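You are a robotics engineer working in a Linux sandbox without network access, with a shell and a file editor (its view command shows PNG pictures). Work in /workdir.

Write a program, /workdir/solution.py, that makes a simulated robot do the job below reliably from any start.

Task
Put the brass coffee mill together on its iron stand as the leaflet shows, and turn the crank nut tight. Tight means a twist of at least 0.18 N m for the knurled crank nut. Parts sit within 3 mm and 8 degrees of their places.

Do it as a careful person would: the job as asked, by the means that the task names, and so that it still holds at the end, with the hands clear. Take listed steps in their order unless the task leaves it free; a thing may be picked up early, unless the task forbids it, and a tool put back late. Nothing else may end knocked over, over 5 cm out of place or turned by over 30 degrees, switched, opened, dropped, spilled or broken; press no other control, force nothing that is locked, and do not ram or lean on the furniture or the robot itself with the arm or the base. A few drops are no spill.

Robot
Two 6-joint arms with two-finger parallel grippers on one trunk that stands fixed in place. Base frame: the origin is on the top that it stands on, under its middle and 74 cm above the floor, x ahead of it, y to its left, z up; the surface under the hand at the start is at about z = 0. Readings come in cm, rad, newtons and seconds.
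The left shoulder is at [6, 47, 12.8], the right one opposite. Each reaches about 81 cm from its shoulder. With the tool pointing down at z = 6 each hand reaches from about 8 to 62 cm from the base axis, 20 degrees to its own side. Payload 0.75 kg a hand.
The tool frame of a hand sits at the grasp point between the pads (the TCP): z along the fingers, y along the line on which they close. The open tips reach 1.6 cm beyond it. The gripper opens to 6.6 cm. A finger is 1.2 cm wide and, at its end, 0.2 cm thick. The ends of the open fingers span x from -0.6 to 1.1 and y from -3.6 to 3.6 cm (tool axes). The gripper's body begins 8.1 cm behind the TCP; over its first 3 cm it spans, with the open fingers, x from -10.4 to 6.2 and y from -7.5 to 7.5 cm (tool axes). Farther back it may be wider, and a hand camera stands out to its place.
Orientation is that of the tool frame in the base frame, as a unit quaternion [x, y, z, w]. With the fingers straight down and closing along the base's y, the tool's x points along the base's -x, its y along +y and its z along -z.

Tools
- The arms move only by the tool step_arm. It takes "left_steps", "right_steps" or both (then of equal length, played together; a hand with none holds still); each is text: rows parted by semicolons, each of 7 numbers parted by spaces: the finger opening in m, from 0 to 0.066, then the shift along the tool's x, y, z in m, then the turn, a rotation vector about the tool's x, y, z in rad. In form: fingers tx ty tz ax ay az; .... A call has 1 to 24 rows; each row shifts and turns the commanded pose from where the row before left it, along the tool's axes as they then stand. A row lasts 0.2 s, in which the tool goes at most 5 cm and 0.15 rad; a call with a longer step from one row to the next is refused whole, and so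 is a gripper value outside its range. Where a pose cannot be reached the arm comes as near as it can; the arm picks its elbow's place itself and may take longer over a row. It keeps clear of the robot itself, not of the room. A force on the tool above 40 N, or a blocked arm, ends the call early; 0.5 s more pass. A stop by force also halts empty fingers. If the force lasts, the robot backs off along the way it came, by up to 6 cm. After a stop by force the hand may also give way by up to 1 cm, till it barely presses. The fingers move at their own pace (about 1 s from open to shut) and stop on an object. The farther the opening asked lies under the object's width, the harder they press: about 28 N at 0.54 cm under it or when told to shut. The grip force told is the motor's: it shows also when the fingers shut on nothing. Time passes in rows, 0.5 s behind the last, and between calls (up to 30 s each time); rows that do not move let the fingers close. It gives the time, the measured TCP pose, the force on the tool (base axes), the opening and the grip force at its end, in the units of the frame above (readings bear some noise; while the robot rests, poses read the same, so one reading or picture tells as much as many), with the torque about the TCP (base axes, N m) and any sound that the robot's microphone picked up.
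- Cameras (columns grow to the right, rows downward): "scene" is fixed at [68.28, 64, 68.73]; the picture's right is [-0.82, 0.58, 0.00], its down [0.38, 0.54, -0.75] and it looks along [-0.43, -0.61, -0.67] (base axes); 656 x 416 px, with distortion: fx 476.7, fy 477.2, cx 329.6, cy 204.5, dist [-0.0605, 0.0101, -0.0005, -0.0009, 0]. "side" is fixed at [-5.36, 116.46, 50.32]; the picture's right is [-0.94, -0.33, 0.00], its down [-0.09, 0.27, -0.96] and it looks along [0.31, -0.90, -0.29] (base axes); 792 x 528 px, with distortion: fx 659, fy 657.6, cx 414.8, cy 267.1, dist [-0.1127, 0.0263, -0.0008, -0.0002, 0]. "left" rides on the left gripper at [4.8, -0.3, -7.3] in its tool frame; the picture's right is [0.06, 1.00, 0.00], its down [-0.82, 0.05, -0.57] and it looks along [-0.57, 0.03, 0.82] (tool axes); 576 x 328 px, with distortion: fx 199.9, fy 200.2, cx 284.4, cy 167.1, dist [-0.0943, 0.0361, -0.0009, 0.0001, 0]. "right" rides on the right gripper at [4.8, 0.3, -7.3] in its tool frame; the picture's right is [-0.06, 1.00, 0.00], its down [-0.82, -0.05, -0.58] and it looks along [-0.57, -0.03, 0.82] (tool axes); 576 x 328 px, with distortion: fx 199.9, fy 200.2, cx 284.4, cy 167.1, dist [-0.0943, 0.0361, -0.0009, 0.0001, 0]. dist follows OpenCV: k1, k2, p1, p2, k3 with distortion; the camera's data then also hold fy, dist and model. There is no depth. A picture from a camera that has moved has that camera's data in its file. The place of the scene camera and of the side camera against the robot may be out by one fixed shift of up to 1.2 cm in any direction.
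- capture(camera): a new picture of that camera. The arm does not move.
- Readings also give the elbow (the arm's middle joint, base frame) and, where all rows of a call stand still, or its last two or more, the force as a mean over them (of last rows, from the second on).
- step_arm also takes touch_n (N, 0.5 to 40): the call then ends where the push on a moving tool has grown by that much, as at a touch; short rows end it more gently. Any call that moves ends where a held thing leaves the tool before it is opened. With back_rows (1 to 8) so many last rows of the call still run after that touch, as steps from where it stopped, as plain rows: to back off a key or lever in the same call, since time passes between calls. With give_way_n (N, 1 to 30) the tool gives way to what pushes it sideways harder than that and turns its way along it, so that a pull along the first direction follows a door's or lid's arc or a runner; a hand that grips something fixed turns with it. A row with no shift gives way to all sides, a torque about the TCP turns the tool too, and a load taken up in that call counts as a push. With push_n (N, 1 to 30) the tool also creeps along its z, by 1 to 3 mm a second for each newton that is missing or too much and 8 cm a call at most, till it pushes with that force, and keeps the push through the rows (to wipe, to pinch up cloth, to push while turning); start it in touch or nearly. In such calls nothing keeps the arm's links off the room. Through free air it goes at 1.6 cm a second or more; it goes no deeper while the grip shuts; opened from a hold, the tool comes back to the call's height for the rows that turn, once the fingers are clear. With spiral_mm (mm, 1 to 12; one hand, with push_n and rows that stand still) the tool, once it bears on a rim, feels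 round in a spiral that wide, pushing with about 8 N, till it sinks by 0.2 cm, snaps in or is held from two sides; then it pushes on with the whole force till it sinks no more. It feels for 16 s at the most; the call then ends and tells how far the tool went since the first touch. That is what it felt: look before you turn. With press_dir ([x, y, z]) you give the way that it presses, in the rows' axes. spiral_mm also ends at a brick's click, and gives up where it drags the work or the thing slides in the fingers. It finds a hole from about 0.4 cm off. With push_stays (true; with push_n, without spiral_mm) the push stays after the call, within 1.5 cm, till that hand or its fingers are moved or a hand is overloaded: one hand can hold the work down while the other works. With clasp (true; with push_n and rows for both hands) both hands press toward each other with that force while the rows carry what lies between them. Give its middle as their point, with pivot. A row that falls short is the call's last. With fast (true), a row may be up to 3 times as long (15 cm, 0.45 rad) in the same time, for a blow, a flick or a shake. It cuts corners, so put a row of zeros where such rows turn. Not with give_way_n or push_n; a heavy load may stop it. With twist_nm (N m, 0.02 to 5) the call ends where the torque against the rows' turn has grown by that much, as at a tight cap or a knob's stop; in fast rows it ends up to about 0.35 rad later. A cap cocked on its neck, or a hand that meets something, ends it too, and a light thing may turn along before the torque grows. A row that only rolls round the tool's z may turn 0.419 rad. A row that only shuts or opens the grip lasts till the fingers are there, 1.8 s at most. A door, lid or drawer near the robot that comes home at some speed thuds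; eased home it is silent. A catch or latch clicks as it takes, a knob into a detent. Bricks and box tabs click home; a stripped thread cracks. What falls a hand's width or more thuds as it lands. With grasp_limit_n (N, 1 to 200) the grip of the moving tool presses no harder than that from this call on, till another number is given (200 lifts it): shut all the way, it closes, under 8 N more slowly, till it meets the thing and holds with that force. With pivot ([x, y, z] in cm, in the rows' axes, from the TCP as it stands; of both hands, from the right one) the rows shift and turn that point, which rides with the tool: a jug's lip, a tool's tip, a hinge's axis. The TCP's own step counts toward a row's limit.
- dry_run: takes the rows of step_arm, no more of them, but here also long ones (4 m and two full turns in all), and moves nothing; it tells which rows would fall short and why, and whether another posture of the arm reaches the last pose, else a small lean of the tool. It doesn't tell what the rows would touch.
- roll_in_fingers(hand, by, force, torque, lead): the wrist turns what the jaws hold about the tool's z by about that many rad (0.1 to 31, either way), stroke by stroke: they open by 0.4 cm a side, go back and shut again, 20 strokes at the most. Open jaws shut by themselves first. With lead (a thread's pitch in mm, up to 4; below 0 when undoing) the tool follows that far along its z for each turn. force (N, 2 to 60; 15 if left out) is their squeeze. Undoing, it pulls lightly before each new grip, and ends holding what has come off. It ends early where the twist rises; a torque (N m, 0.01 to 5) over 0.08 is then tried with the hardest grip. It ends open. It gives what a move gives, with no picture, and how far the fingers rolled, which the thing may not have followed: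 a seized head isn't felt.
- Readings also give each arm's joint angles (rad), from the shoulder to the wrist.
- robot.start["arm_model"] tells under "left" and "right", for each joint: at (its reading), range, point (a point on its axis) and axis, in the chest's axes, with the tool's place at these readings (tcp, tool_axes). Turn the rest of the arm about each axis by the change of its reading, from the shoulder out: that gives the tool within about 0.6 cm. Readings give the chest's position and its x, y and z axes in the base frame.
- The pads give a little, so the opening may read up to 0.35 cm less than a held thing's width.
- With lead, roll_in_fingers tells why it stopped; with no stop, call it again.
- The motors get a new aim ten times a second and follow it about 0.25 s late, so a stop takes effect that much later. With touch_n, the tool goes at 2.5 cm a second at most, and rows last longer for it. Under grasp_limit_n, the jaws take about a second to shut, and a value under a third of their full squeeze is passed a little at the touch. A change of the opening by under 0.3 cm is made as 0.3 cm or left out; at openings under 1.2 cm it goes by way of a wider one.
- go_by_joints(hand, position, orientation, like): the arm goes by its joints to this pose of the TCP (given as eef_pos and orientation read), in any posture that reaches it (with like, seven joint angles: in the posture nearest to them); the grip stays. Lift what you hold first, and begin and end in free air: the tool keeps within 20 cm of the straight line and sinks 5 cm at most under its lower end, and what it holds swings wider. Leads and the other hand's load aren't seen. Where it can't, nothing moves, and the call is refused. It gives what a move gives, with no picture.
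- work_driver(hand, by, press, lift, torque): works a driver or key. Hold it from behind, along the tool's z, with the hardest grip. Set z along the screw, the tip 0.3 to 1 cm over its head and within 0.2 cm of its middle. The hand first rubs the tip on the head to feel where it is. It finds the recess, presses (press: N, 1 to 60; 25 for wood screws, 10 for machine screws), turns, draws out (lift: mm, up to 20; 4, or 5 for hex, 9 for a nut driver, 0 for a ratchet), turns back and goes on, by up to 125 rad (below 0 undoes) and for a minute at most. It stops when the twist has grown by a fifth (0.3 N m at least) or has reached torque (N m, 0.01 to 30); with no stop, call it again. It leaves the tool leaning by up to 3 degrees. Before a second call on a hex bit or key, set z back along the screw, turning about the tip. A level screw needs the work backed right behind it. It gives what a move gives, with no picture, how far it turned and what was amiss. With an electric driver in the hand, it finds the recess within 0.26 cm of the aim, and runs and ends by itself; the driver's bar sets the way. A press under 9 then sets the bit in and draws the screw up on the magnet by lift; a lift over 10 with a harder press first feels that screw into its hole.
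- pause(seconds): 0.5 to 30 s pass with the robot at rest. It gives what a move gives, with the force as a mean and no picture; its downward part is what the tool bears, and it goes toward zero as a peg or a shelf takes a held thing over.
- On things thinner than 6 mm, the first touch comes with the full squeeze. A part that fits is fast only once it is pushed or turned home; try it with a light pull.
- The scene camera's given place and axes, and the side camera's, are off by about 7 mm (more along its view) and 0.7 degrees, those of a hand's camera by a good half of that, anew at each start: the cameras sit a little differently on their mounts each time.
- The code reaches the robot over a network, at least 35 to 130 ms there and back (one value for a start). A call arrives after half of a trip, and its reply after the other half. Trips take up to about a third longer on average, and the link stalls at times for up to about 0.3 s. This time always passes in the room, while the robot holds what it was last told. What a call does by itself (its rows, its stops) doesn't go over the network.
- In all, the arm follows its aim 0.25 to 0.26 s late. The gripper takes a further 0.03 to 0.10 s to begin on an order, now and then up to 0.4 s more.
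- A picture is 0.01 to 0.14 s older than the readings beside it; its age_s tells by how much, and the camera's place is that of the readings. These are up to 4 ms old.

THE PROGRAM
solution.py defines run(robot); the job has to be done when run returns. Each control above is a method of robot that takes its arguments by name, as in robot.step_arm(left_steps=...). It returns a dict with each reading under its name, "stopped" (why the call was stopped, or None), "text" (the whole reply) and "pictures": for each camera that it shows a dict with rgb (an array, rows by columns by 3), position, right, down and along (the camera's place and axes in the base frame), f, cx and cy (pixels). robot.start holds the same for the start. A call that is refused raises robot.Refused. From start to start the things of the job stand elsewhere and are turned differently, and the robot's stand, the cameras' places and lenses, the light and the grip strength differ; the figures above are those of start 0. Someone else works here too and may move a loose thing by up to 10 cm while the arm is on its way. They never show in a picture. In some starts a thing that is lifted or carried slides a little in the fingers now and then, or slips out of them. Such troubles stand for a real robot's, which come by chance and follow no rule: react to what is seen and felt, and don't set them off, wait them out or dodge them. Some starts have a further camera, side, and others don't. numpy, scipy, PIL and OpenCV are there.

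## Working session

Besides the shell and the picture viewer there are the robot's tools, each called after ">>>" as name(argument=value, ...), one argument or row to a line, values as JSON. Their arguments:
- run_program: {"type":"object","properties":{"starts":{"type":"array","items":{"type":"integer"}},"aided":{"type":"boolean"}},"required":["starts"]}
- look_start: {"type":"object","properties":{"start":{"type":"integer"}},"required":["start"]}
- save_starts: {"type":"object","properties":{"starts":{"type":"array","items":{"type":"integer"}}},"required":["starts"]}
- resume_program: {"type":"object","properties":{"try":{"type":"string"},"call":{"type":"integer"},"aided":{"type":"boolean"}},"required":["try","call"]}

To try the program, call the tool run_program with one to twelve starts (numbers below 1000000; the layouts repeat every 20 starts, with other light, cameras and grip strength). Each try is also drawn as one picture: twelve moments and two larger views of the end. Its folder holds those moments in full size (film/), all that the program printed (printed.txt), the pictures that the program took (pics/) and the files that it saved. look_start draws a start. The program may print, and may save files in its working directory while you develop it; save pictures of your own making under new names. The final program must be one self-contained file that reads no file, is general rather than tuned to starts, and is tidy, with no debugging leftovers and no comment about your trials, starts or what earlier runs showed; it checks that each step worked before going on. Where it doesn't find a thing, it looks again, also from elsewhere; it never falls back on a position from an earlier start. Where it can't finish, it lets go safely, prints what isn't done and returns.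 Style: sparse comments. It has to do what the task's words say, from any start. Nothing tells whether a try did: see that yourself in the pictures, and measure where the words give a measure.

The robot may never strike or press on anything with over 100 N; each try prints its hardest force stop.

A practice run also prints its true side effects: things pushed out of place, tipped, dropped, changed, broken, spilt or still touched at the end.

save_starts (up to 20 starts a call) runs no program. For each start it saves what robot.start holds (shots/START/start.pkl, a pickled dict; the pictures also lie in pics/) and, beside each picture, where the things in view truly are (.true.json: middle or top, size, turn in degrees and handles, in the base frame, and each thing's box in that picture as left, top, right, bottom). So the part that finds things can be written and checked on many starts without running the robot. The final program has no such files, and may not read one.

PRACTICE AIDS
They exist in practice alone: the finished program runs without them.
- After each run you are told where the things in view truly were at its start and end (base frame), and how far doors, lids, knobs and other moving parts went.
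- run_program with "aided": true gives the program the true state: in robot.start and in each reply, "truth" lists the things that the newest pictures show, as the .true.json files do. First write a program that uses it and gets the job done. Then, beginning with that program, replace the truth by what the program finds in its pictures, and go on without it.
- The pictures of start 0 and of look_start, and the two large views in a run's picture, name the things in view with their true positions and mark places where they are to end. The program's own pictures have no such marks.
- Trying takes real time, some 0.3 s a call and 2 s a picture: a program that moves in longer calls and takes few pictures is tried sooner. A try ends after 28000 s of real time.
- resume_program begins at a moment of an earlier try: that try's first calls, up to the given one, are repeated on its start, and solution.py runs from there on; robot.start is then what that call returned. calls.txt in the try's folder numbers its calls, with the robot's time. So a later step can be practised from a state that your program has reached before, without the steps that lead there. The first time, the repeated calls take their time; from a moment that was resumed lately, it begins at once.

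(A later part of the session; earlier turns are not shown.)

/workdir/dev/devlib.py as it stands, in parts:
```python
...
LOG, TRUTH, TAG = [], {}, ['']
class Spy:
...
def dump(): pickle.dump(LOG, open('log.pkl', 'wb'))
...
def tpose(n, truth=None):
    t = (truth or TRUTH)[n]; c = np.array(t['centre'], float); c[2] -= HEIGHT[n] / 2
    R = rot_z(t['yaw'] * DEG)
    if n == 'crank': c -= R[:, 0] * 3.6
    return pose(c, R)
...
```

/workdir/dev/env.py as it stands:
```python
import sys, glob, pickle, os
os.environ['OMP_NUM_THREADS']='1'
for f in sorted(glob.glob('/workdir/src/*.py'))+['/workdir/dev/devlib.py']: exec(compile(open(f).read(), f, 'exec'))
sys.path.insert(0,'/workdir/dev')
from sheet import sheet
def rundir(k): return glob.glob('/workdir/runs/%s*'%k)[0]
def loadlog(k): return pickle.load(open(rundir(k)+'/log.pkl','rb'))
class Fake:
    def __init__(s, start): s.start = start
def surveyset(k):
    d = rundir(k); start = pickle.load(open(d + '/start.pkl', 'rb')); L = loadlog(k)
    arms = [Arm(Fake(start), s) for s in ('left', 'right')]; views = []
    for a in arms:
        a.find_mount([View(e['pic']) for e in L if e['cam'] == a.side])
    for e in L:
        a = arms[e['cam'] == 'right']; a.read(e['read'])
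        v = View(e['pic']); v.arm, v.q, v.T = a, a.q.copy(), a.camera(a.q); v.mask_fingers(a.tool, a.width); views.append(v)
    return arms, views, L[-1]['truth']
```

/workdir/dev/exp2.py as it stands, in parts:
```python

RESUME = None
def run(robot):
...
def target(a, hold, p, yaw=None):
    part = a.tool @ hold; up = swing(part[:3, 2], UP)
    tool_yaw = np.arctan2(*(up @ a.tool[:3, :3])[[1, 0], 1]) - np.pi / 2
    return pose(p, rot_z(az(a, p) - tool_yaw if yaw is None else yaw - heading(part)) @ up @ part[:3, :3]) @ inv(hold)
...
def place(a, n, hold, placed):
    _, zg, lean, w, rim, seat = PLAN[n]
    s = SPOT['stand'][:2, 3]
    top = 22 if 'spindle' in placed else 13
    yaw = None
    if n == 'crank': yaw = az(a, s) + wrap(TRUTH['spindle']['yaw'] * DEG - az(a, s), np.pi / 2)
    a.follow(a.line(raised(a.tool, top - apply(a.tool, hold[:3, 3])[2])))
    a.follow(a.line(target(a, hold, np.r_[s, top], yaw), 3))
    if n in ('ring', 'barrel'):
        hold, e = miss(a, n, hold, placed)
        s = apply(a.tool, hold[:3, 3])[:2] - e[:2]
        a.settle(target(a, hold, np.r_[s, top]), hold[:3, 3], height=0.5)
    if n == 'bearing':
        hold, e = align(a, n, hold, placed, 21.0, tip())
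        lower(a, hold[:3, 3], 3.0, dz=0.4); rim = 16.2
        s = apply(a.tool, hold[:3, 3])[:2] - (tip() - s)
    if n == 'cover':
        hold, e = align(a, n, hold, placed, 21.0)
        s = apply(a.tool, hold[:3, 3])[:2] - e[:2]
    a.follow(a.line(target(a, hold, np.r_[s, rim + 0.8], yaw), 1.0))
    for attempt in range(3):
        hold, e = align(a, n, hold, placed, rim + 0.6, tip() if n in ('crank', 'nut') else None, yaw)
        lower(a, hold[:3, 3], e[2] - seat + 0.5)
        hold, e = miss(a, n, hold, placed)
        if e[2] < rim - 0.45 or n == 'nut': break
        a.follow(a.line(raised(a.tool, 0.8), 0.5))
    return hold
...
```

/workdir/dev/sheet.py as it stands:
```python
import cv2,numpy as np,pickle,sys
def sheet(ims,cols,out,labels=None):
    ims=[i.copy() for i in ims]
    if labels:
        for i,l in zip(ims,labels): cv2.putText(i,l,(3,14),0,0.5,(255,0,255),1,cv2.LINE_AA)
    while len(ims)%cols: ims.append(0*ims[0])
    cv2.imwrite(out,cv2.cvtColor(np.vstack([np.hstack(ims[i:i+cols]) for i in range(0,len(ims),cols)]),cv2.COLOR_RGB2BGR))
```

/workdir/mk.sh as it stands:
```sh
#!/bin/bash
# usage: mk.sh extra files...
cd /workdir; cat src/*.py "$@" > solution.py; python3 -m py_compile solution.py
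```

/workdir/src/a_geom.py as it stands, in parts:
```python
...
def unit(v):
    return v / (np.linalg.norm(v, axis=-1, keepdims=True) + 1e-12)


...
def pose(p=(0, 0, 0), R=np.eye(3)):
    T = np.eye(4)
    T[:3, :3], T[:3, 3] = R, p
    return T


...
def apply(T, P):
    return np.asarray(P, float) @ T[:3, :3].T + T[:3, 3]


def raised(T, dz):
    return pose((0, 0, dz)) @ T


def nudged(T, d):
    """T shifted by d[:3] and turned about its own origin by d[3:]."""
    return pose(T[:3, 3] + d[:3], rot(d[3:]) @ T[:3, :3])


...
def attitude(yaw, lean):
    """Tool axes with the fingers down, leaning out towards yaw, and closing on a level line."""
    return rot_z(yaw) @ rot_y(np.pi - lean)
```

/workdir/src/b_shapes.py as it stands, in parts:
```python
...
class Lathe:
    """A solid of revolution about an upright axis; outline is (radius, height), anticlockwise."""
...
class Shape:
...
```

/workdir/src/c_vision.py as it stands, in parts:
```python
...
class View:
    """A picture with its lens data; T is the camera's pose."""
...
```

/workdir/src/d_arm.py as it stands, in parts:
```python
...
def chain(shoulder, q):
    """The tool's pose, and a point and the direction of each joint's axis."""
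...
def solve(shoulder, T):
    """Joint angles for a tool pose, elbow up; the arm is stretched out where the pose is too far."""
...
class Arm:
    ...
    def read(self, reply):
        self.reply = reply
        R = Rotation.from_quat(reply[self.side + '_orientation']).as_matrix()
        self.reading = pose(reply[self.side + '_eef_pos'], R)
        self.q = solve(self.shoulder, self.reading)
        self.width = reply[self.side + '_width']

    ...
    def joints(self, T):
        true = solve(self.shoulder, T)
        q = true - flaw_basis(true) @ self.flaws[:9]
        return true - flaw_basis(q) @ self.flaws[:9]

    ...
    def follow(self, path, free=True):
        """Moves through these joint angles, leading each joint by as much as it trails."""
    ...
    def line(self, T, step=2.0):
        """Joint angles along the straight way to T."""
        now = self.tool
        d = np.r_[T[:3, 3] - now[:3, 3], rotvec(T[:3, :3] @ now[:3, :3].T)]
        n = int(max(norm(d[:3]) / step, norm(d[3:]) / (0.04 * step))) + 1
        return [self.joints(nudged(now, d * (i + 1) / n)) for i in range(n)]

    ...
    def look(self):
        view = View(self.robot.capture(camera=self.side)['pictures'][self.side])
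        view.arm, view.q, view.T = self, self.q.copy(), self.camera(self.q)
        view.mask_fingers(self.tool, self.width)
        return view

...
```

View /workdir/pics/s.png

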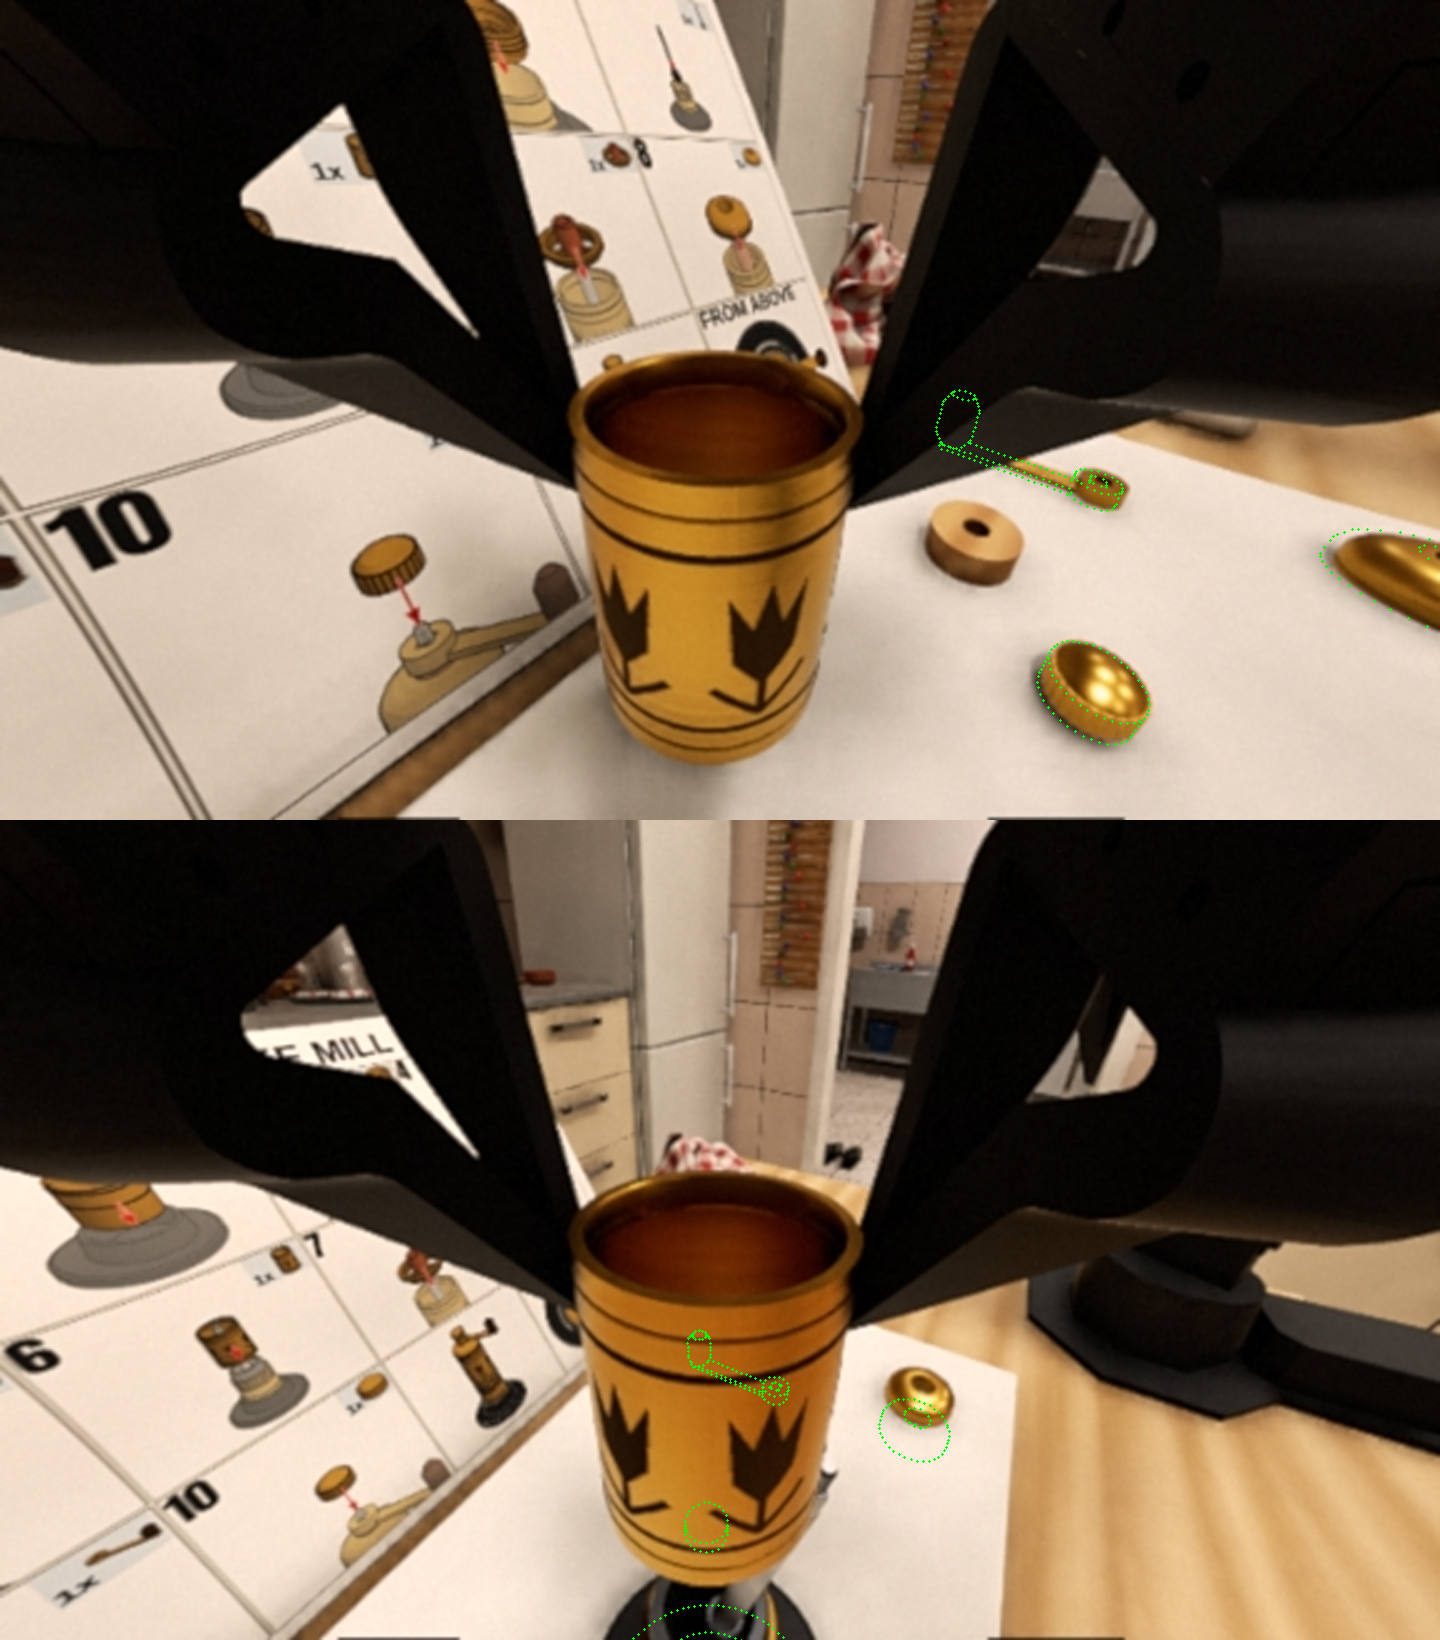

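```bash
cd /workdir && cat > dev/exp4.py <<'E'

def az(a, p): return np.arctan2(p[1] - a.shoulder[1], p[0] - a.shoulder[0])
def run(robot):
    robot = Spy(robot)
    arms = [Arm(robot, 'left'), Arm(robot, 'right')]
    pickle.dump({k: v for k, v in robot.start.items()}, open('start.pkl', 'wb'))
    s = tpose('stand')[:3, 3]
    def go(a, back, z, lean):
        y = az(a, s); p = np.r_[s[:2] - back * np.array([np.cos(y), np.sin(y)]), z]
        a.follow(a.line(pose(p, attitude(y, lean * DEG)), 3))
    for a in arms: go(a, 25, 26, 0)
    for a in arms:
        for k, (back, z, lean) in enumerate([(14, 22, 20), (7, 22, 20), (2, 22, 20), (2, 25, 20), (2, 28, 20), (2, 31, 20), (2, 27, 10), (2, 27, 0), (7, 27, 28), (3, 27, 28), (0, 27, 28), (0, 22, 28), (7, 32, 20), (14, 32, 20), (14, 27, 28)]):
            go(a, back, z, lean); TAG[0] = 'a %d %d %d' % (back, z, lean); a.look()
            if k in (4, 10):
                a.read(robot.pause(seconds=3)); TAG[0] = 'b %d %d %d' % (back, z, lean); a.look()
        go(a, 25, 26, 0)
    dump()
E
./mk.sh dev/devlib.py dev/exp4.py
```

```text
(no output)
```

>>> run_program(
  starts=[3,6],
  aided=true,
)

```text
start 3: the program ran to its end; ended at 58 s after 72 calls; force stops 0; side effects: none; picture: runs/014_start3/film.png
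truly, at the start (base frame, cm): iron mill stand middle [29.0, -3.0, 3.0], turned -90.0 degrees; brass grounds cup middle [21.7, 12.3, 3.6], turned -41.0 degrees; brass burr housing middle [24.0, 20.0, 2.5], turned -90.0 degrees; steel burr spindle middle [39.0, -16.0, 8.4], turned -90.0 degrees; steel ring burr middle [18.7, -8.8, 2.4], turned -43.0 degrees; engraved hopper barrel middle [42.4, -3.8, 4.7], turned -88.0 degrees; spoked spindle bearing middle [37.4, 20.6, 2.6], turned -54.0 degrees; domed mill cover middle [24.0, -26.0, 2.1], turned -90.0 degrees; brass mill crank middle [38.6, -24.5, 2.9], turned 0.0 degrees; knurled crank nut middle [34.1, -11.7, 2.1], turned -105.0 degrees; white prep board middle [32.0, -3.0, 1.3], turned -90.0 degrees; coffee mill leaflet middle [58.3, -4.5, 13.3], turned -90.0 degrees; olive soap middle [39.0, -46.0, 1.4], turned -90.0 degrees; oblong dish middle [31.0, -46.0, 1.0], turned -90.0 degrees
truly, at the end (base frame, cm): iron mill stand middle [29.0, -3.0, 3.0], turned -90.0 degrees; brass grounds cup middle [21.7, 12.3, 3.6], turned -41.0 degrees; brass burr housing middle [24.0, 20.0, 2.5], turned -90.0 degrees; steel burr spindle middle [39.0, -16.0, 8.4], turned -90.0 degrees; steel ring burr middle [18.7, -8.8, 2.4], turned -43.0 degrees; engraved hopper barrel middle [42.4, -3.8, 4.7], turned -88.0 degrees; spoked spindle bearing middle [37.4, 20.6, 2.6], turned -54.0 degrees; domed mill cover middle [24.0, -26.0, 2.1], turned -90.0 degrees; brass mill crank middle [38.6, -24.5, 2.9], turned 0.0 degrees; knurled crank nut middle [34.1, -11.7, 2.1], turned -105.0 degrees; oblong dish middle [31.0, -46.0, 1.0], turned -90.0 degrees; white prep board middle [32.0, -3.0, 1.3], turned -90.0 degrees; olive soap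 middle [39.0, -46.0, 1.4], turned -90.0 degrees

start 6: the program ran to its end; ended at 63 s after 72 calls; force stops 0; side effects: none; picture: runs/014_start6/film.png
truly, at the start (base frame, cm): iron mill stand middle [22.7, -0.7, 3.0], turned 93.0 degrees; brass grounds cup middle [15.9, 12.2, 3.6], turned -114.0 degrees; brass burr housing middle [19.0, 20.0, 2.5], turned -90.0 degrees; steel burr spindle middle [34.0, -16.0, 8.4], turned -90.0 degrees; steel ring burr middle [10.0, -5.3, 1.8], turned -30.0 degrees; engraved hopper barrel middle [35.2, 6.5, 4.7], turned 168.0 degrees; spoked spindle bearing middle [38.0, 28.3, 2.1], turned -28.0 degrees; domed mill cover middle [22.7, -24.4, 2.1], turned -179.0 degrees; brass mill crank middle [36.6, -3.3, 2.9], turned -176.0 degrees; knurled crank nut middle [25.5, -12.4, 2.1], turned 8.0 degrees; coffee mill leaflet middle [52.8, -3.0, 13.3], turned -90.0 degrees; white prep board middle [27.0, -3.0, 1.3], turned -90.0 degrees; olive soap middle [34.0, -46.0, 1.4], turned -90.0 degrees; oblong dish middle [26.0, -46.0, 1.0], turned -90.0 degrees
truly, at the end (base frame, cm): iron mill stand middle [22.7, -0.7, 3.0], turned 93.0 degrees; brass grounds cup middle [15.9, 12.2, 3.6], turned -114.0 degrees; brass burr housing middle [19.0, 20.0, 2.5], turned -90.0 degrees; steel burr spindle middle [34.0, -16.0, 8.4], turned -90.0 degrees; steel ring burr middle [10.0, -5.3, 1.8], turned -30.0 degrees; engraved hopper barrel middle [35.2, 6.5, 4.7], turned 168.0 degrees; spoked spindle bearing middle [38.0, 28.3, 2.1], turned -28.0 degrees; domed mill cover middle [22.7, -24.4, 2.1], turned -179.0 degrees; brass mill crank middle [36.6, -3.3, 2.9], turned -176.0 degrees; knurled crank nut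 middle [25.5, -12.4, 2.1], turned 8.0 degrees; white prep board middle [27.0, -3.0, 1.3], turned -90.0 degrees; oblong dish middle [26.0, -46.0, 1.0], turned -90.0 degrees; olive soap middle [34.0, -46.0, 1.4], turned -90.0 degrees
```

```bash
cd /workdir && cat > dev/cal2.py <<'E'
exec(open('/workdir/dev/env.py').read())
def scene(tr):
    return Shape(*[Lathe(s.outline, tpose(n,tr)[:3,3], s.brass) for n in SHAPES if n!='crank' and tr[n]['tilt']<1 for s in SHAPES[n].solids])
def campose(v, sc, guess, wide=True):
    # fit the scene about the camera: rotation about the eye
    best=None
    for k in range(14 if wide else 1):
        v.T=nudged(guess,np.r_[rng.normal(size=3)*0.5,rng.normal(size=3)*0.03]*(k>0)); eye=v.T[:3,3]
        S=np.zeros((6,6)); S[:3,:3]=np.eye(3)*0.4; S[3:,3:]=np.eye(3)*0.015
        S[:3,3:]=np.array([np.cross(e,-eye) for e in np.eye(3)]).T*0.015
        f=fit(v,sc,np.eye(4),S,tries=500)
        if best is None or f.score>best[0]: best=(f.score,inv(f.T)@v.T,f.seen)
        if f.score>0.62: break
    return best
if __name__=='__main__':
  for k in sys.argv[1:]:
    arms,views,tr=surveyset(k); L=loadlog(k); sc=scene(tr); out=[]; last={}
    for v,e in zip(views,L):
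        a=v.arm; off=last.get(a.side,np.zeros(6))
        sco,C,seen=campose(v,sc,chain(a.shoulder,v.q+off)[0]@a.mount)
        tool=C@inv(a.mount); dq=solve(a.shoulder,tool)-v.q
        if sco>0.55: last[a.side]=dq
        rd=chain(a.shoulder,v.q)[0]
        print(a.side[0],'%-12s'%e['tag'],v.q[[0,1,2,4]],'%.2f %3d'%(sco,seen),dq/DEG,tool[:3,3]-rd[:3,3])
E
python3 dev/cal2.py 014_start3 > /tmp/a.txt & python3 dev/cal2.py 014_start6 > /tmp/b.txt; wait; cat /tmp/a.txt /tmp/b.txt
```

```text
l a 14 22 20   [-1.14 -0.05  1.69  1.15] 0.73 516 [-0.95 -1.51  0.78 -1.28 -3.4   1.18] [-0.77 -0.95  1.02]
l a 7 22 20    [-1.14  0.17  1.41  1.2 ] 0.73 618 [-0.79 -1.47  1.11 -1.26 -3.87  1.36] [-0.71 -1.01  1.03]
l a 2 22 20    [-1.14  0.37  1.12  1.29] 0.71 547 [-0.53 -1.2   1.05 -1.51 -3.82  1.64] [-0.6  -1.08  0.95]
l a 2 25 20    [-1.14  0.38  1.02  1.39] 0.73 503 [-0.47 -1.31  1.15 -1.49 -3.84  1.74] [-0.57 -1.01  0.98]
l a 2 28 20    [-1.14  0.42  0.85  1.53] 0.74 431 [-0.45 -1.25  1.   -1.47 -3.77  1.62] [-0.55 -1.03  1.03]
l b 2 28 20    [-1.14  0.42  0.84  1.53] 0.74 430 [-0.46 -1.34  1.17 -1.45 -3.87  1.62] [-0.56 -1.01  1.02]
l a 2 31 20    [-1.14  0.5   0.61  1.69] 0.75 364 [-0.43 -1.38  1.23 -1.55 -3.78  1.58] [-0.58 -0.99  1.06]
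l a 2 27 10    [-1.14  0.61  0.53  1.83] 0.75 570 [-0.38 -2.35  3.27 -1.76 -4.93  1.65] [-0.59 -1.01  0.76]
l a 2 27 0     [-1.14  0.78  0.26  2.11] 0.74 581 [-0.33 -4.21  6.29 -2.01 -6.92  1.61] [-0.49 -1.2   0.93]
l a 7 27 28    [-1.13  0.1   1.4   1.18] 0.73 577 [-0.91 -1.79  3.71 -0.9  -4.29  1.2 ] [-0.99 -0.31 -0.34]
l a 3 27 28    [-1.14  0.23  1.19  1.22] 0.71 310 [-0.97 -1.    0.31 -0.62 -3.27  0.69] [-0.73 -1.03  1.29]
l a 0 27 28    [-1.14  0.36  1.01  1.28] 0.70 294 [-0.61 -0.66 -0.22 -1.18 -2.82  1.21] [-0.6  -1.06  1.28]
l b 0 27 28    [-1.14  0.36  1.01  1.28] 0.70 294 [-0.56 -0.59 -0.25 -1.28 -2.83  1.3 ] [-0.57 -1.08  1.24]
l a 0 22 28    [-1.14  0.35  1.21  1.1 ] 0.73 396 [-0.53 -1.2   0.9  -1.39 -3.74  1.57] [-0.57 -1.    1.17]
l a 7 32 20    [-1.13  0.23  0.98  1.56] 0.74 472 [-0.65 -1.17  0.54 -1.28 -3.41  1.51] [-0.65 -0.96  1.11]
l a 14 32 20   [-1.14 -0.03  1.33  1.49] 0.74 494 [-0.87 -1.14  0.14 -1.26 -3.01  1.21] [-0.74 -0.94  1.12]
l a 14 27 28   [-1.14 -0.14  1.66  1.14] 0.75 538 [-1.24 -1.72  0.99 -0.77 -3.69  0.78] [-0.87 -0.82  1.19]
r a 14 22 20   [ 1.09 -0.23  1.89  1.14] 0.76 695 [ 0.75 -0.07  0.38 -1.09 -1.2   2.02] [ 0.    0.27 -0.05]
r a 7 22 20    [ 1.09 -0.    1.65  1.14] 0.76 695 [ 0.49 -0.    0.19 -0.76 -0.89  1.62] [-0.01  0.26 -0.01]
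r a 2 22 20    [1.09 0.16 1.42 1.2 ] 0.74 597 [ 0.59 -0.    0.19 -0.97 -0.96  1.82] [-0.04  0.3  -0.  ]
r a 2 25 20    [1.09 0.17 1.32 1.3 ] 0.74 563 [ 0.56 -0.07  0.35 -0.9  -1.07  1.71] [-0.04  0.29 -0.04]
r a 2 28 20    [1.09 0.19 1.19 1.42] 0.73 543 [ 0.64 -0.12  0.43 -1.05 -1.16  1.88] [-0.04  0.3  -0.03]
r b 2 28 20    [1.09 0.19 1.19 1.42] 0.72 542 [ 0.56  0.01  0.26 -0.91 -1.02  1.71] [-0.01  0.32 -0.05]
r a 2 31 20    [1.09 0.21 1.07 1.51] 0.73 506 [ 0.67  0.08  0.04 -1.04 -0.81  1.85] [-0.04  0.34  0.01]
r a 2 27 10    [1.09 0.32 1.   1.65] 0.75 647 [ 0.76  0.01  0.1  -1.11 -0.82  2.1 ] [-0.1   0.35 -0.01]
r a 2 27 0     [1.09 0.49 0.72 1.93] 0.77 665 [ 0.48 -0.    0.12 -0.78 -0.84  1.9 ] [-0.01  0.31 -0.05]
r a 7 27 28    [ 1.09 -0.08  1.61  1.14] 0.74 618 [ 0.66 -0.14  0.33 -1.02 -1.04  1.81] [-0.06  0.25  0.05]
r a 3 27 28    [1.09 0.04 1.46 1.15] 0.75 491 [ 0.56 -0.02  0.28 -0.95 -1.03  1.74] [-0.03  0.28 -0.01]
r a 0 27 28    [1.09 0.15 1.31 1.19] 0.70 436 [ 0.57 -0.16  0.59 -0.87 -1.33  1.67] [-0.09  0.29 -0.05]
r b 0 27 28    [1.09 0.16 1.31 1.19] 0.69 434 [ 0.5  -0.27  0.74 -0.86 -1.38  1.66] [-0.07  0.22 -0.05]
r a 0 22 28    [1.09 0.14 1.51 1.01] 0.73 560 [ 0.58 -0.2   0.64 -0.94 -1.4   1.69] [-0.12  0.26 -0.03]
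r a 7 32 20    [1.09 0.03 1.25 1.5 ] 0.75 619 [ 0.73  0.05 -0.09 -1.07 -0.62  1.98] [-0.05  0.29  0.1 ]
r a 14 32 20   [ 1.09 -0.21  1.54  1.46] 0.76 656 [ 0.98 -0.14  0.34 -1.24 -0.98  2.24] [-0.07  0.26 -0.01]
r a 14 27 28   [ 1.08 -0.32  1.85  1.13] 0.76 676 [ 1.03 -0.24  0.42 -1.36 -1.05  2.39] [-0.13  0.23  0.03]
l a 14 22 20   [-1.23 -0.19  1.87  1.13] 0.78 541 [-2.07  0.57 -0.2   4.01 -1.1  -1.02] [ 0.1  -0.55 -0.06]
l a 7 22 20    [-1.24  0.02  1.61  1.16] 0.76 592 [-2.04  0.63 -0.35  4.18 -0.99 -0.96] [-0.04 -0.62 -0.08]
l a 2 22 20    [-1.22  0.2   1.38  1.21] 0.77 450 [-1.79  0.83 -0.74  4.06 -0.78 -0.66] [ 0.01 -0.68 -0.1 ]
l a 2 25 20    [-1.24  0.2   1.28  1.31] 0.78 397 [-1.62  1.01 -1.28  3.79 -0.25 -0.37] [ 0.11 -0.67  0.04]
l a 2 28 20    [-1.23  0.21  1.16  1.42] 0.78 335 [-1.63  0.97 -1.02  3.72 -0.59 -0.34] [ 0.12 -0.69 -0.06]
l b 2 28 20    [-1.23  0.21  1.15  1.42] 0.80 331 [-1.72  0.8  -0.67  3.88 -0.76 -0.45] [ 0.07 -0.63 -0.12]
l a 2 31 20    [-1.23  0.25  1.02  1.53] 0.78 295 [-1.75  0.75 -0.59  3.87 -0.83 -0.27] [ 0.06 -0.63 -0.13]
l a 2 27 10    [-1.23  0.37  0.93  1.67] 0.78 510 [-1.65  0.99 -1.09  3.63 -0.49 -0.26] [ 0.06 -0.65 -0.17]
l a 2 27 0     [-1.24  0.57  0.58  1.99] 0.78 551 [-1.55  2.38 -3.93  3.6   1.19  0.16] [ 0.03 -0.71 -0.12]
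l a 7 27 28    [-1.23 -0.07  1.6   1.12] 0.75 441 [-1.88  0.76 -0.52  4.09 -0.86 -0.84] [ 0.05 -0.63 -0.04]
l a 3 27 28    [-1.24  0.07  1.43  1.16] 0.78 281 [-1.59  0.88 -0.76  3.86 -0.81 -0.44] [ 0.13 -0.68 -0.03]
l a 0 27 28    [-1.23  0.19  1.26  1.2 ] 0.78 202 [-2.05  0.54 -0.45  4.52 -0.87 -1.17] [-0.19 -0.62  0.02]
l b 0 27 28    [-1.23  0.19  1.26  1.2 ] 0.78 202 [-2.13  0.38 -0.03  4.6  -1.1  -1.42] [-0.25 -0.57 -0.08]
l a 0 22 28    [-1.23  0.19  1.44  1.02] 0.79 281 [-1.78  0.73 -0.56  4.16 -0.86 -0.89] [-0.15 -0.67 -0.07]
l a 7 32 20    [-1.24  0.06  1.23  1.49] 0.76 425 [-1.92  0.77 -0.7   4.   -0.55 -0.64] [ 0.1  -0.57 -0.04]
l a 14 32 20   [-1.23 -0.18  1.49  1.48] 0.79 427 [-2.11  0.8  -0.79  4.   -0.51 -0.7 ] [ 0.22 -0.56  0.09]
l a 14 27 28   [-1.24 -0.29  1.82  1.13] 0.78 470 [-2.27  0.55 -0.26  4.37 -1.   -1.23] [ 0.09 -0.55  0.06]
r a 14 22 20   [ 1.23 -0.24  1.9   1.14] 0.73 635 [ 0.09  0.11 -0.04 -0.1   0.6   2.51] [-0.08 -0.15 -0.11]
r a 7 22 20    [ 1.22 -0.02  1.66  1.15] 0.74 616 [-0.29  0.22 -0.38  0.32  1.05  2.04] [ 0.04 -0.2  -0.04]
r a 2 22 20    [1.22 0.15 1.46 1.18] 0.74 548 [-0.14  0.59 -1.09  0.12  1.62  2.21] [ 0.05 -0.09  0.03]
r a 2 25 20    [1.23 0.16 1.33 1.3 ] 0.74 536 [-0.22  0.52 -0.99  0.24  1.56  2.02] [ 0.06 -0.15  0.03]
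r a 2 28 20    [1.23 0.17 1.22 1.41] 0.72 490 [-0.27  0.6  -1.21  0.34  1.7   2.03] [ 0.06 -0.15  0.07]
r b 2 28 20    [1.23 0.17 1.22 1.41] 0.73 486 [-0.31  0.71 -1.32  0.34  1.77  2.01] [ 0.09 -0.13  0.04]
r a 2 31 20    [1.23 0.19 1.09 1.51] 0.72 440 [-0.31  0.54 -1.12  0.56  1.55  1.84] [ 0.01 -0.15  0.07]
r a 2 27 10    [1.22 0.29 1.05 1.62] 0.75 533 [-0.17  1.11 -2.04  0.14  2.27  2.25] [ 0.07 -0.08  0.11]
r a 2 27 0     [1.22 0.48 0.74 1.92] 0.74 636 [-0.24  0.84 -1.56  0.33  1.66  2.25] [ 0.05 -0.14  0.08]
r a 7 27 28    [ 1.23 -0.1   1.63  1.14] 0.76 500 [-0.21  0.3  -0.64  0.21  1.36  2.1 ] [ 0.02 -0.19 -0.  ]
r a 3 27 28    [1.22 0.02 1.49 1.14] 0.74 433 [-0.24  0.35 -0.77  0.26  1.38  2.02] [ 0.06 -0.16  0.02]
r a 0 27 28    [1.23 0.14 1.34 1.18] 0.71 401 [-0.31  0.56 -1.01  0.43  1.5   1.87] [ 0.1  -0.1  -0.03]
r b 0 27 28    [1.23 0.14 1.33 1.18] 0.72 402 [-0.4   0.48 -0.87  0.54  1.42  1.73] [ 0.12 -0.15 -0.04]
r a 0 22 28    [1.22 0.14 1.49 1.02] 0.71 483 [-0.26  0.31 -0.53  0.34  1.2   1.98] [ 0.07 -0.17 -0.1 ]
r a 7 32 20    [1.23 0.02 1.29 1.48] 0.75 478 [-0.1   0.66 -1.33  0.1   1.89  2.31] [-0.01 -0.15  0.12]
r a 14 32 20   [ 1.23 -0.22  1.54  1.48] 0.74 548 [ 0.1   0.45 -0.84 -0.01  1.55  2.57] [-0.12 -0.16  0.07]
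r a 14 27 28   [ 1.22 -0.33  1.85  1.14] 0.74 592 [ 0.2   0.09 -0.16 -0.15  0.88  2.6 ] [-0.14 -0.17 -0.09]
```

```bash
cd /workdir && cat > dev/z2.py <<'E'
exec(open('/workdir/dev/env.py').read())
L=loadlog('014_start3'); np.set_printoptions(precision=3)
for i,e in enumerate(L[:13]):
        c=e['cam']; R=Rotation.from_quat(e['read'][c+'_orientation']).as_matrix(); T=pose(e['read'][c+'_eef_pos'],R)
        print(i+1,e['tag'],e['call'],(inv(T)@View(e['pic']).T)[:3,3],e['pic'].get('age_s'),e['read']['t'],e['read'][c+'_contact_force'],e['read'][c+'_joint angles'])
print(L[9]['pic']['position'],L[9]['pic']['right'], L[9]['read']['left_orientation'])
E
python3 dev/z2.py; sed -n 14,26p runs/014_start3/calls.txt; cat runs/014_start3/printed.txt
```

```text
1 a 14 22 20 4 [ 4.84  -0.221 -7.405] 0.033 6.7 [-0.6, -0.3, 2.5] [1.143, -0.049, 0.0, 1.691, -0.003, 1.157, 0.002]
2 a 7 22 20 6 [ 4.763 -0.231 -7.425] 0.041 8.0 [-2.9, 5.9, -3.2] [1.138, 0.173, 0.0, 1.41, 0.003, 1.204, -0.009]
3 a 2 22 20 8 [ 4.834 -0.211 -7.384] 0.039 9.1 [-3.0, 7.3, -3.4] [1.14, 0.375, 0.0, 1.122, -0.002, 1.297, -0.002]
4 a 2 25 20 10 [ 4.827 -0.184 -7.431] 0.047 10.3 [-2.6, 7.1, -4.3] [1.14, 0.379, 0.0, 1.021, 0.003, 1.396, 0.0]
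5 a 2 28 20 12 [ 4.829 -0.228 -7.437] 0.042 11.4 [-3.2, 9.2, -5.2] [1.141, 0.417, 0.0, 0.846, 0.002, 1.531, -0.005]
6 b 2 28 20 14 [ 4.848 -0.233 -7.423] 0.052 15.0 [-3.6, 6.5, -4.8] [1.141, 0.419, 0.0, 0.841, 0.002, 1.534, -0.005]
7 a 2 31 20 16 [ 4.832 -0.247 -7.453] 0.027 15.9 [-4.8, 9.8, -6.6] [1.141, 0.497, 0.0, 0.604, -0.005, 1.689, 0.0]
8 a 2 27 10 18 [ 4.823 -0.212 -7.384] 0.045 16.9 [-5.4, 9.6, -5.6] [1.141, 0.611, 0.0, 0.522, -0.003, 1.829, 0.003]
9 a 2 27 0 20 [ 4.775 -0.201 -7.288] 0.029 18.1 [1.1, -4.6, 0.0] [1.136, 0.782, 0.0, 0.262, 0.0, 2.107, -0.002]
10 a 7 27 28 22 [ 4.952 -0.234 -7.291] 0.041 19.8 [3.4, -4.7, 1.6] [1.129, 0.098, 0.0, 1.393, 0.009, 1.182, -0.016]
11 a 3 27 28 24 [ 4.764 -0.225 -7.42 ] 0.042 20.9 [-2.4, 6.4, -4.1] [1.138, 0.232, 0.0, 1.185, 0.003, 1.216, -0.007]
12 a 0 27 28 26 [ 4.79  -0.226 -7.42 ] 0.05 21.9 [-3.6, 8.4, -3.3] [1.143, 0.363, 0.0, 1.009, -0.005, 1.281, 0.01]
13 b 0 27 28 28 [ 4.792 -0.221 -7.388] 0.051 25.6 [-3.2, 7.6, -3.2] [1.145, 0.365, 0.0, 1.004, -0.005, 1.283, 0.012]
[22.86 10.66 30.92] [ 0.887  0.462 -0.028] [0.526, 0.818, -0.127, 0.195]
14 15.1 s capture
15 15.9 s step_arm
16 15.9 s capture
17 16.9 s step_arm
18 17.0 s capture
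19 18.1 s step_arm
20 18.1 s capture
21 19.8 s step_arm
22 19.8 s capture
23 20.9 s step_arm
24 20.9 s capture
25 21.9 s step_arm
26 22.0 s capture
```

```bash
cd /workdir && python3 - <<'E'
p='/workdir/dev/exp2.py'; s=open(p).read()
s=s.replace("""    a.follow(a.line(raised(a.tool, top - apply(a.tool, hold[:3, 3])[2])))
    a.follow(a.line(target(a, hold, np.r_[s, top], yaw), 3))
""","""    up = raised(a.tool, top - apply(a.tool, hold[:3, 3])[2]); inward = unit(np.r_[a.shoulder[:2] - up[:2, 3], 0])
    while a.joints(up)[2] < 0.7: up[:3, 3] += inward * 0.5
    a.follow(a.line(raised(a.tool, 4))); a.follow(a.line(up))
    a.follow(a.line(target(a, hold, np.r_[s, top + 1], yaw), 2))
    a.follow(a.line(target(a, hold, np.r_[s, top], yaw), 2))
""")
s=s.replace("RESUME = None","RESUME = '/workdir/runs/013_start3/state_barrel.pkl'")
open(p,'w').write(s)
E
./mk.sh dev/devlib.py dev/exp2.py; sed -n 190,196p runs/013_start3/calls.txt
```

```text
190 205.0 s step_arm
191 207.8 s step_arm
192 207.8 s capture
193 208.6 s step_arm
194 211.2 s step_arm
195 212.0 s step_arm
196 215.4 s step_arm
```

>>> resume_program(
  try="013_start3",
  call=194,
  aided=true,
)

```text
start 3: the program ran to its end; ended at 507 s after 267 calls; force stops 0; side effects: none; picture: runs/015_start3/film.png
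truly, at the start (base frame, cm): iron mill stand middle [29.0, -3.0, 3.0], turned -90.0 degrees; brass grounds cup middle [21.7, 12.3, 3.6], turned -41.0 degrees; brass burr housing middle [24.0, 20.0, 2.5], turned -90.0 degrees; steel burr spindle middle [39.0, -16.0, 8.4], turned -90.0 degrees; steel ring burr middle [18.7, -8.8, 2.4], turned -43.0 degrees; engraved hopper barrel middle [42.4, -3.8, 4.7], turned -88.0 degrees; spoked spindle bearing middle [37.4, 20.6, 2.6], turned -54.0 degrees; domed mill cover middle [24.0, -26.0, 2.1], turned -90.0 degrees; brass mill crank middle [38.6, -24.5, 2.9], turned 0.0 degrees; knurled crank nut middle [34.1, -11.7, 2.1], turned -105.0 degrees; white prep board middle [32.0, -3.0, 1.3], turned -90.0 degrees; coffee mill leaflet middle [58.3, -4.5, 13.3], turned -90.0 degrees; olive soap middle [39.0, -46.0, 1.4], turned -90.0 degrees; oblong dish middle [31.0, -46.0, 1.0], turned -90.0 degrees
truly, at the end (base frame, cm): iron mill stand middle [29.0, -3.0, 3.0], turned -90.0 degrees; brass grounds cup middle [28.9, -3.0, 5.0], turned -40.0 degrees; brass burr housing middle [28.9, -2.9, 7.9], turned -102.0 degrees; steel burr spindle middle [28.9, -2.8, 13.6], turned -155.0 degrees; steel ring burr middle [28.9, -2.8, 9.4], turned -56.0 degrees; engraved hopper barrel middle [28.9, -2.8, 12.7], turned -99.0 degrees; spoked spindle bearing middle [28.8, -2.8, 17.0], turned -89.0 degrees; domed mill cover middle [28.8, -2.8, 17.5], turned -85.0 degrees; brass mill crank middle [30.4, -6.2, 19.9], turned -65.0 degrees; knurled crank nut middle [28.9, -2.9, 21.1], turned 115.0 degrees; oblong dish middle [31.0, -46.0, 1.0], turned -90.0 degrees; olive soap middle [39.0, -46.0, 1.4], turned -90.0 degrees; white prep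 board middle [32.0, -3.0, 1.3], turned -90.0 degrees
-2.8, 12.7] tilt 0 yaw -99.0 z[9.2, 16.2]', 'bearing c[28.8, -2.8, 17.0] tilt 0 yaw -89.0 z[15.6, 18.4]', 'cover c[28.8, -2.8, 17.5] tilt 0 yaw -85.0 z[16.6, 18.3]', 'crank c[30.4, -6.2, 19.9] tilt 6 yaw -65.0 z[17.8, 22.0]', 'nut c[28.9, -2.9, 21.1] tilt 0 yaw 115.0 z[20.2, 22.0]']
   STOPPED roll_in_fingers the jaws are shut, and hold nothing
   TEXT ['fingers rolled: 0.0', 'strokes: 0', 'stopped: the jaws are shut, and hold nothing']
t: 494.2
left_eef_pos: [17.31, 29.56, 26.6]
left_orientation: [0.459, 0.886, -0.029, 0.066]
left_contact_force: [-0.3, 0.1, -0.3]
left_mean force: [0.1, -0.08, -0.06]
left_wrist_torque: [-0.02, 0.02, -0.01]
left_width: 6.61
left_grip_force: 0.1
left_joint angles: [1.012, -0.585, 0.0, 1.979, -0.016, 1.604, 0.052]
left_elbow: [-0.1, 56.79, 41.07]
right_eef_pos: [29.19, -3.01, 23.75]
right_orientation: [0.834, 0.551, -0.016, -0.003]
right_contact_force: [2.5, 5.4, 1.0]
right_mean force: [2.52, 5.64, 1.99]
right_wrist_torque: [-0.11, -0.02, -0.05]
right_width: 0.0
right_grip_force: 19.8
right_joint angles: [1.077, 0.595, 0.0, 0.658, 0.023, 1.915, 3.058]
right_elbow: [16.3, -27.89, 34.31]
chest position: [0.0, 0.01, 12.8]
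chest axes: [[1.0, 0.0, 0.0], [0.0, 1.0, 0.0], [0.0, 0.0, 1.0]]
fingers rolled: 0.0
strokes: 0
stopped: the jaws are shut, and hold nothing
['cup c[28.9, -3.0, 5.0] tilt 0 yaw -40.0 z[2.6, 7.4]', 'housing c[28.9, -2.9, 7.9] tilt 0 yaw -102.0 z[6.6, 9.2]', 'spindle c[28.9, -2.8, 13.6] tilt 0 yaw -155.0 z[6.8, 20.5]', 'ring c[28.9, -2.8, 9.4] tilt 0 yaw -56.0 z[8.2, 10.6]', 'barrel c[28.9, -2.8, 12.7] tilt 0 yaw -99.0 z[9.2, 16.2]', 'bearing c[28.8, -2.8, 17.0] tilt 0 yaw -89.0 z[15.6, 18.4]', 'cover c[28.8, -2.8, 17.5] tilt 0 yaw -85.0 z[16.6, 18.3]', 'crank c[30.4, -6.2, 19.9] tilt 6 yaw -65.0 z[17.8, 22.0]', 'nut c[28.9, -2.9, 21.1] tilt 0 yaw 115.0 z[20.2, 22.0]']
 released nut c[28.9, -2.9, 21.1] tilt 0 yaw 115.0 z[20.2, 22.0]
['stand c[29.0, -3.0, 3.0] tilt 0 yaw -90.0 z[1.2, 4.8]', 'cup c[28.9, -3.0, 5.0] tilt 0 yaw -40.0 z[2.6, 7.4]', 'housing c[28.9, -2.9, 7.9] tilt 0 yaw -102.0 z[6.6, 9.2]', 'spindle c[28.9, -2.8, 13.6] tilt 0 yaw -155.0 z[6.8, 20.5]', 'ring c[28.9, -2.8, 9.4] tilt 0 yaw -56.0 z[8.2, 10.6]', 'barrel c[28.9, -2.8, 12.7] tilt 0 yaw -99.0 z[9.2, 16.2]', 'bearing c[28.8, -2.8, 17.0] tilt 0 yaw -89.0 z[15.6, 18.4]', 'cover c[28.8, -2.8, 17.5] tilt 0 yaw -85.0 z[16.6, 18.3]', 'crank c[30.4, -6.2, 19.9] tilt 6 yaw -65.0 z[17.8, 22.0]', 'nut c[28.9, -2.9, 21.1] tilt 0 yaw 115.0 z[20.2, 22.0]']
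```

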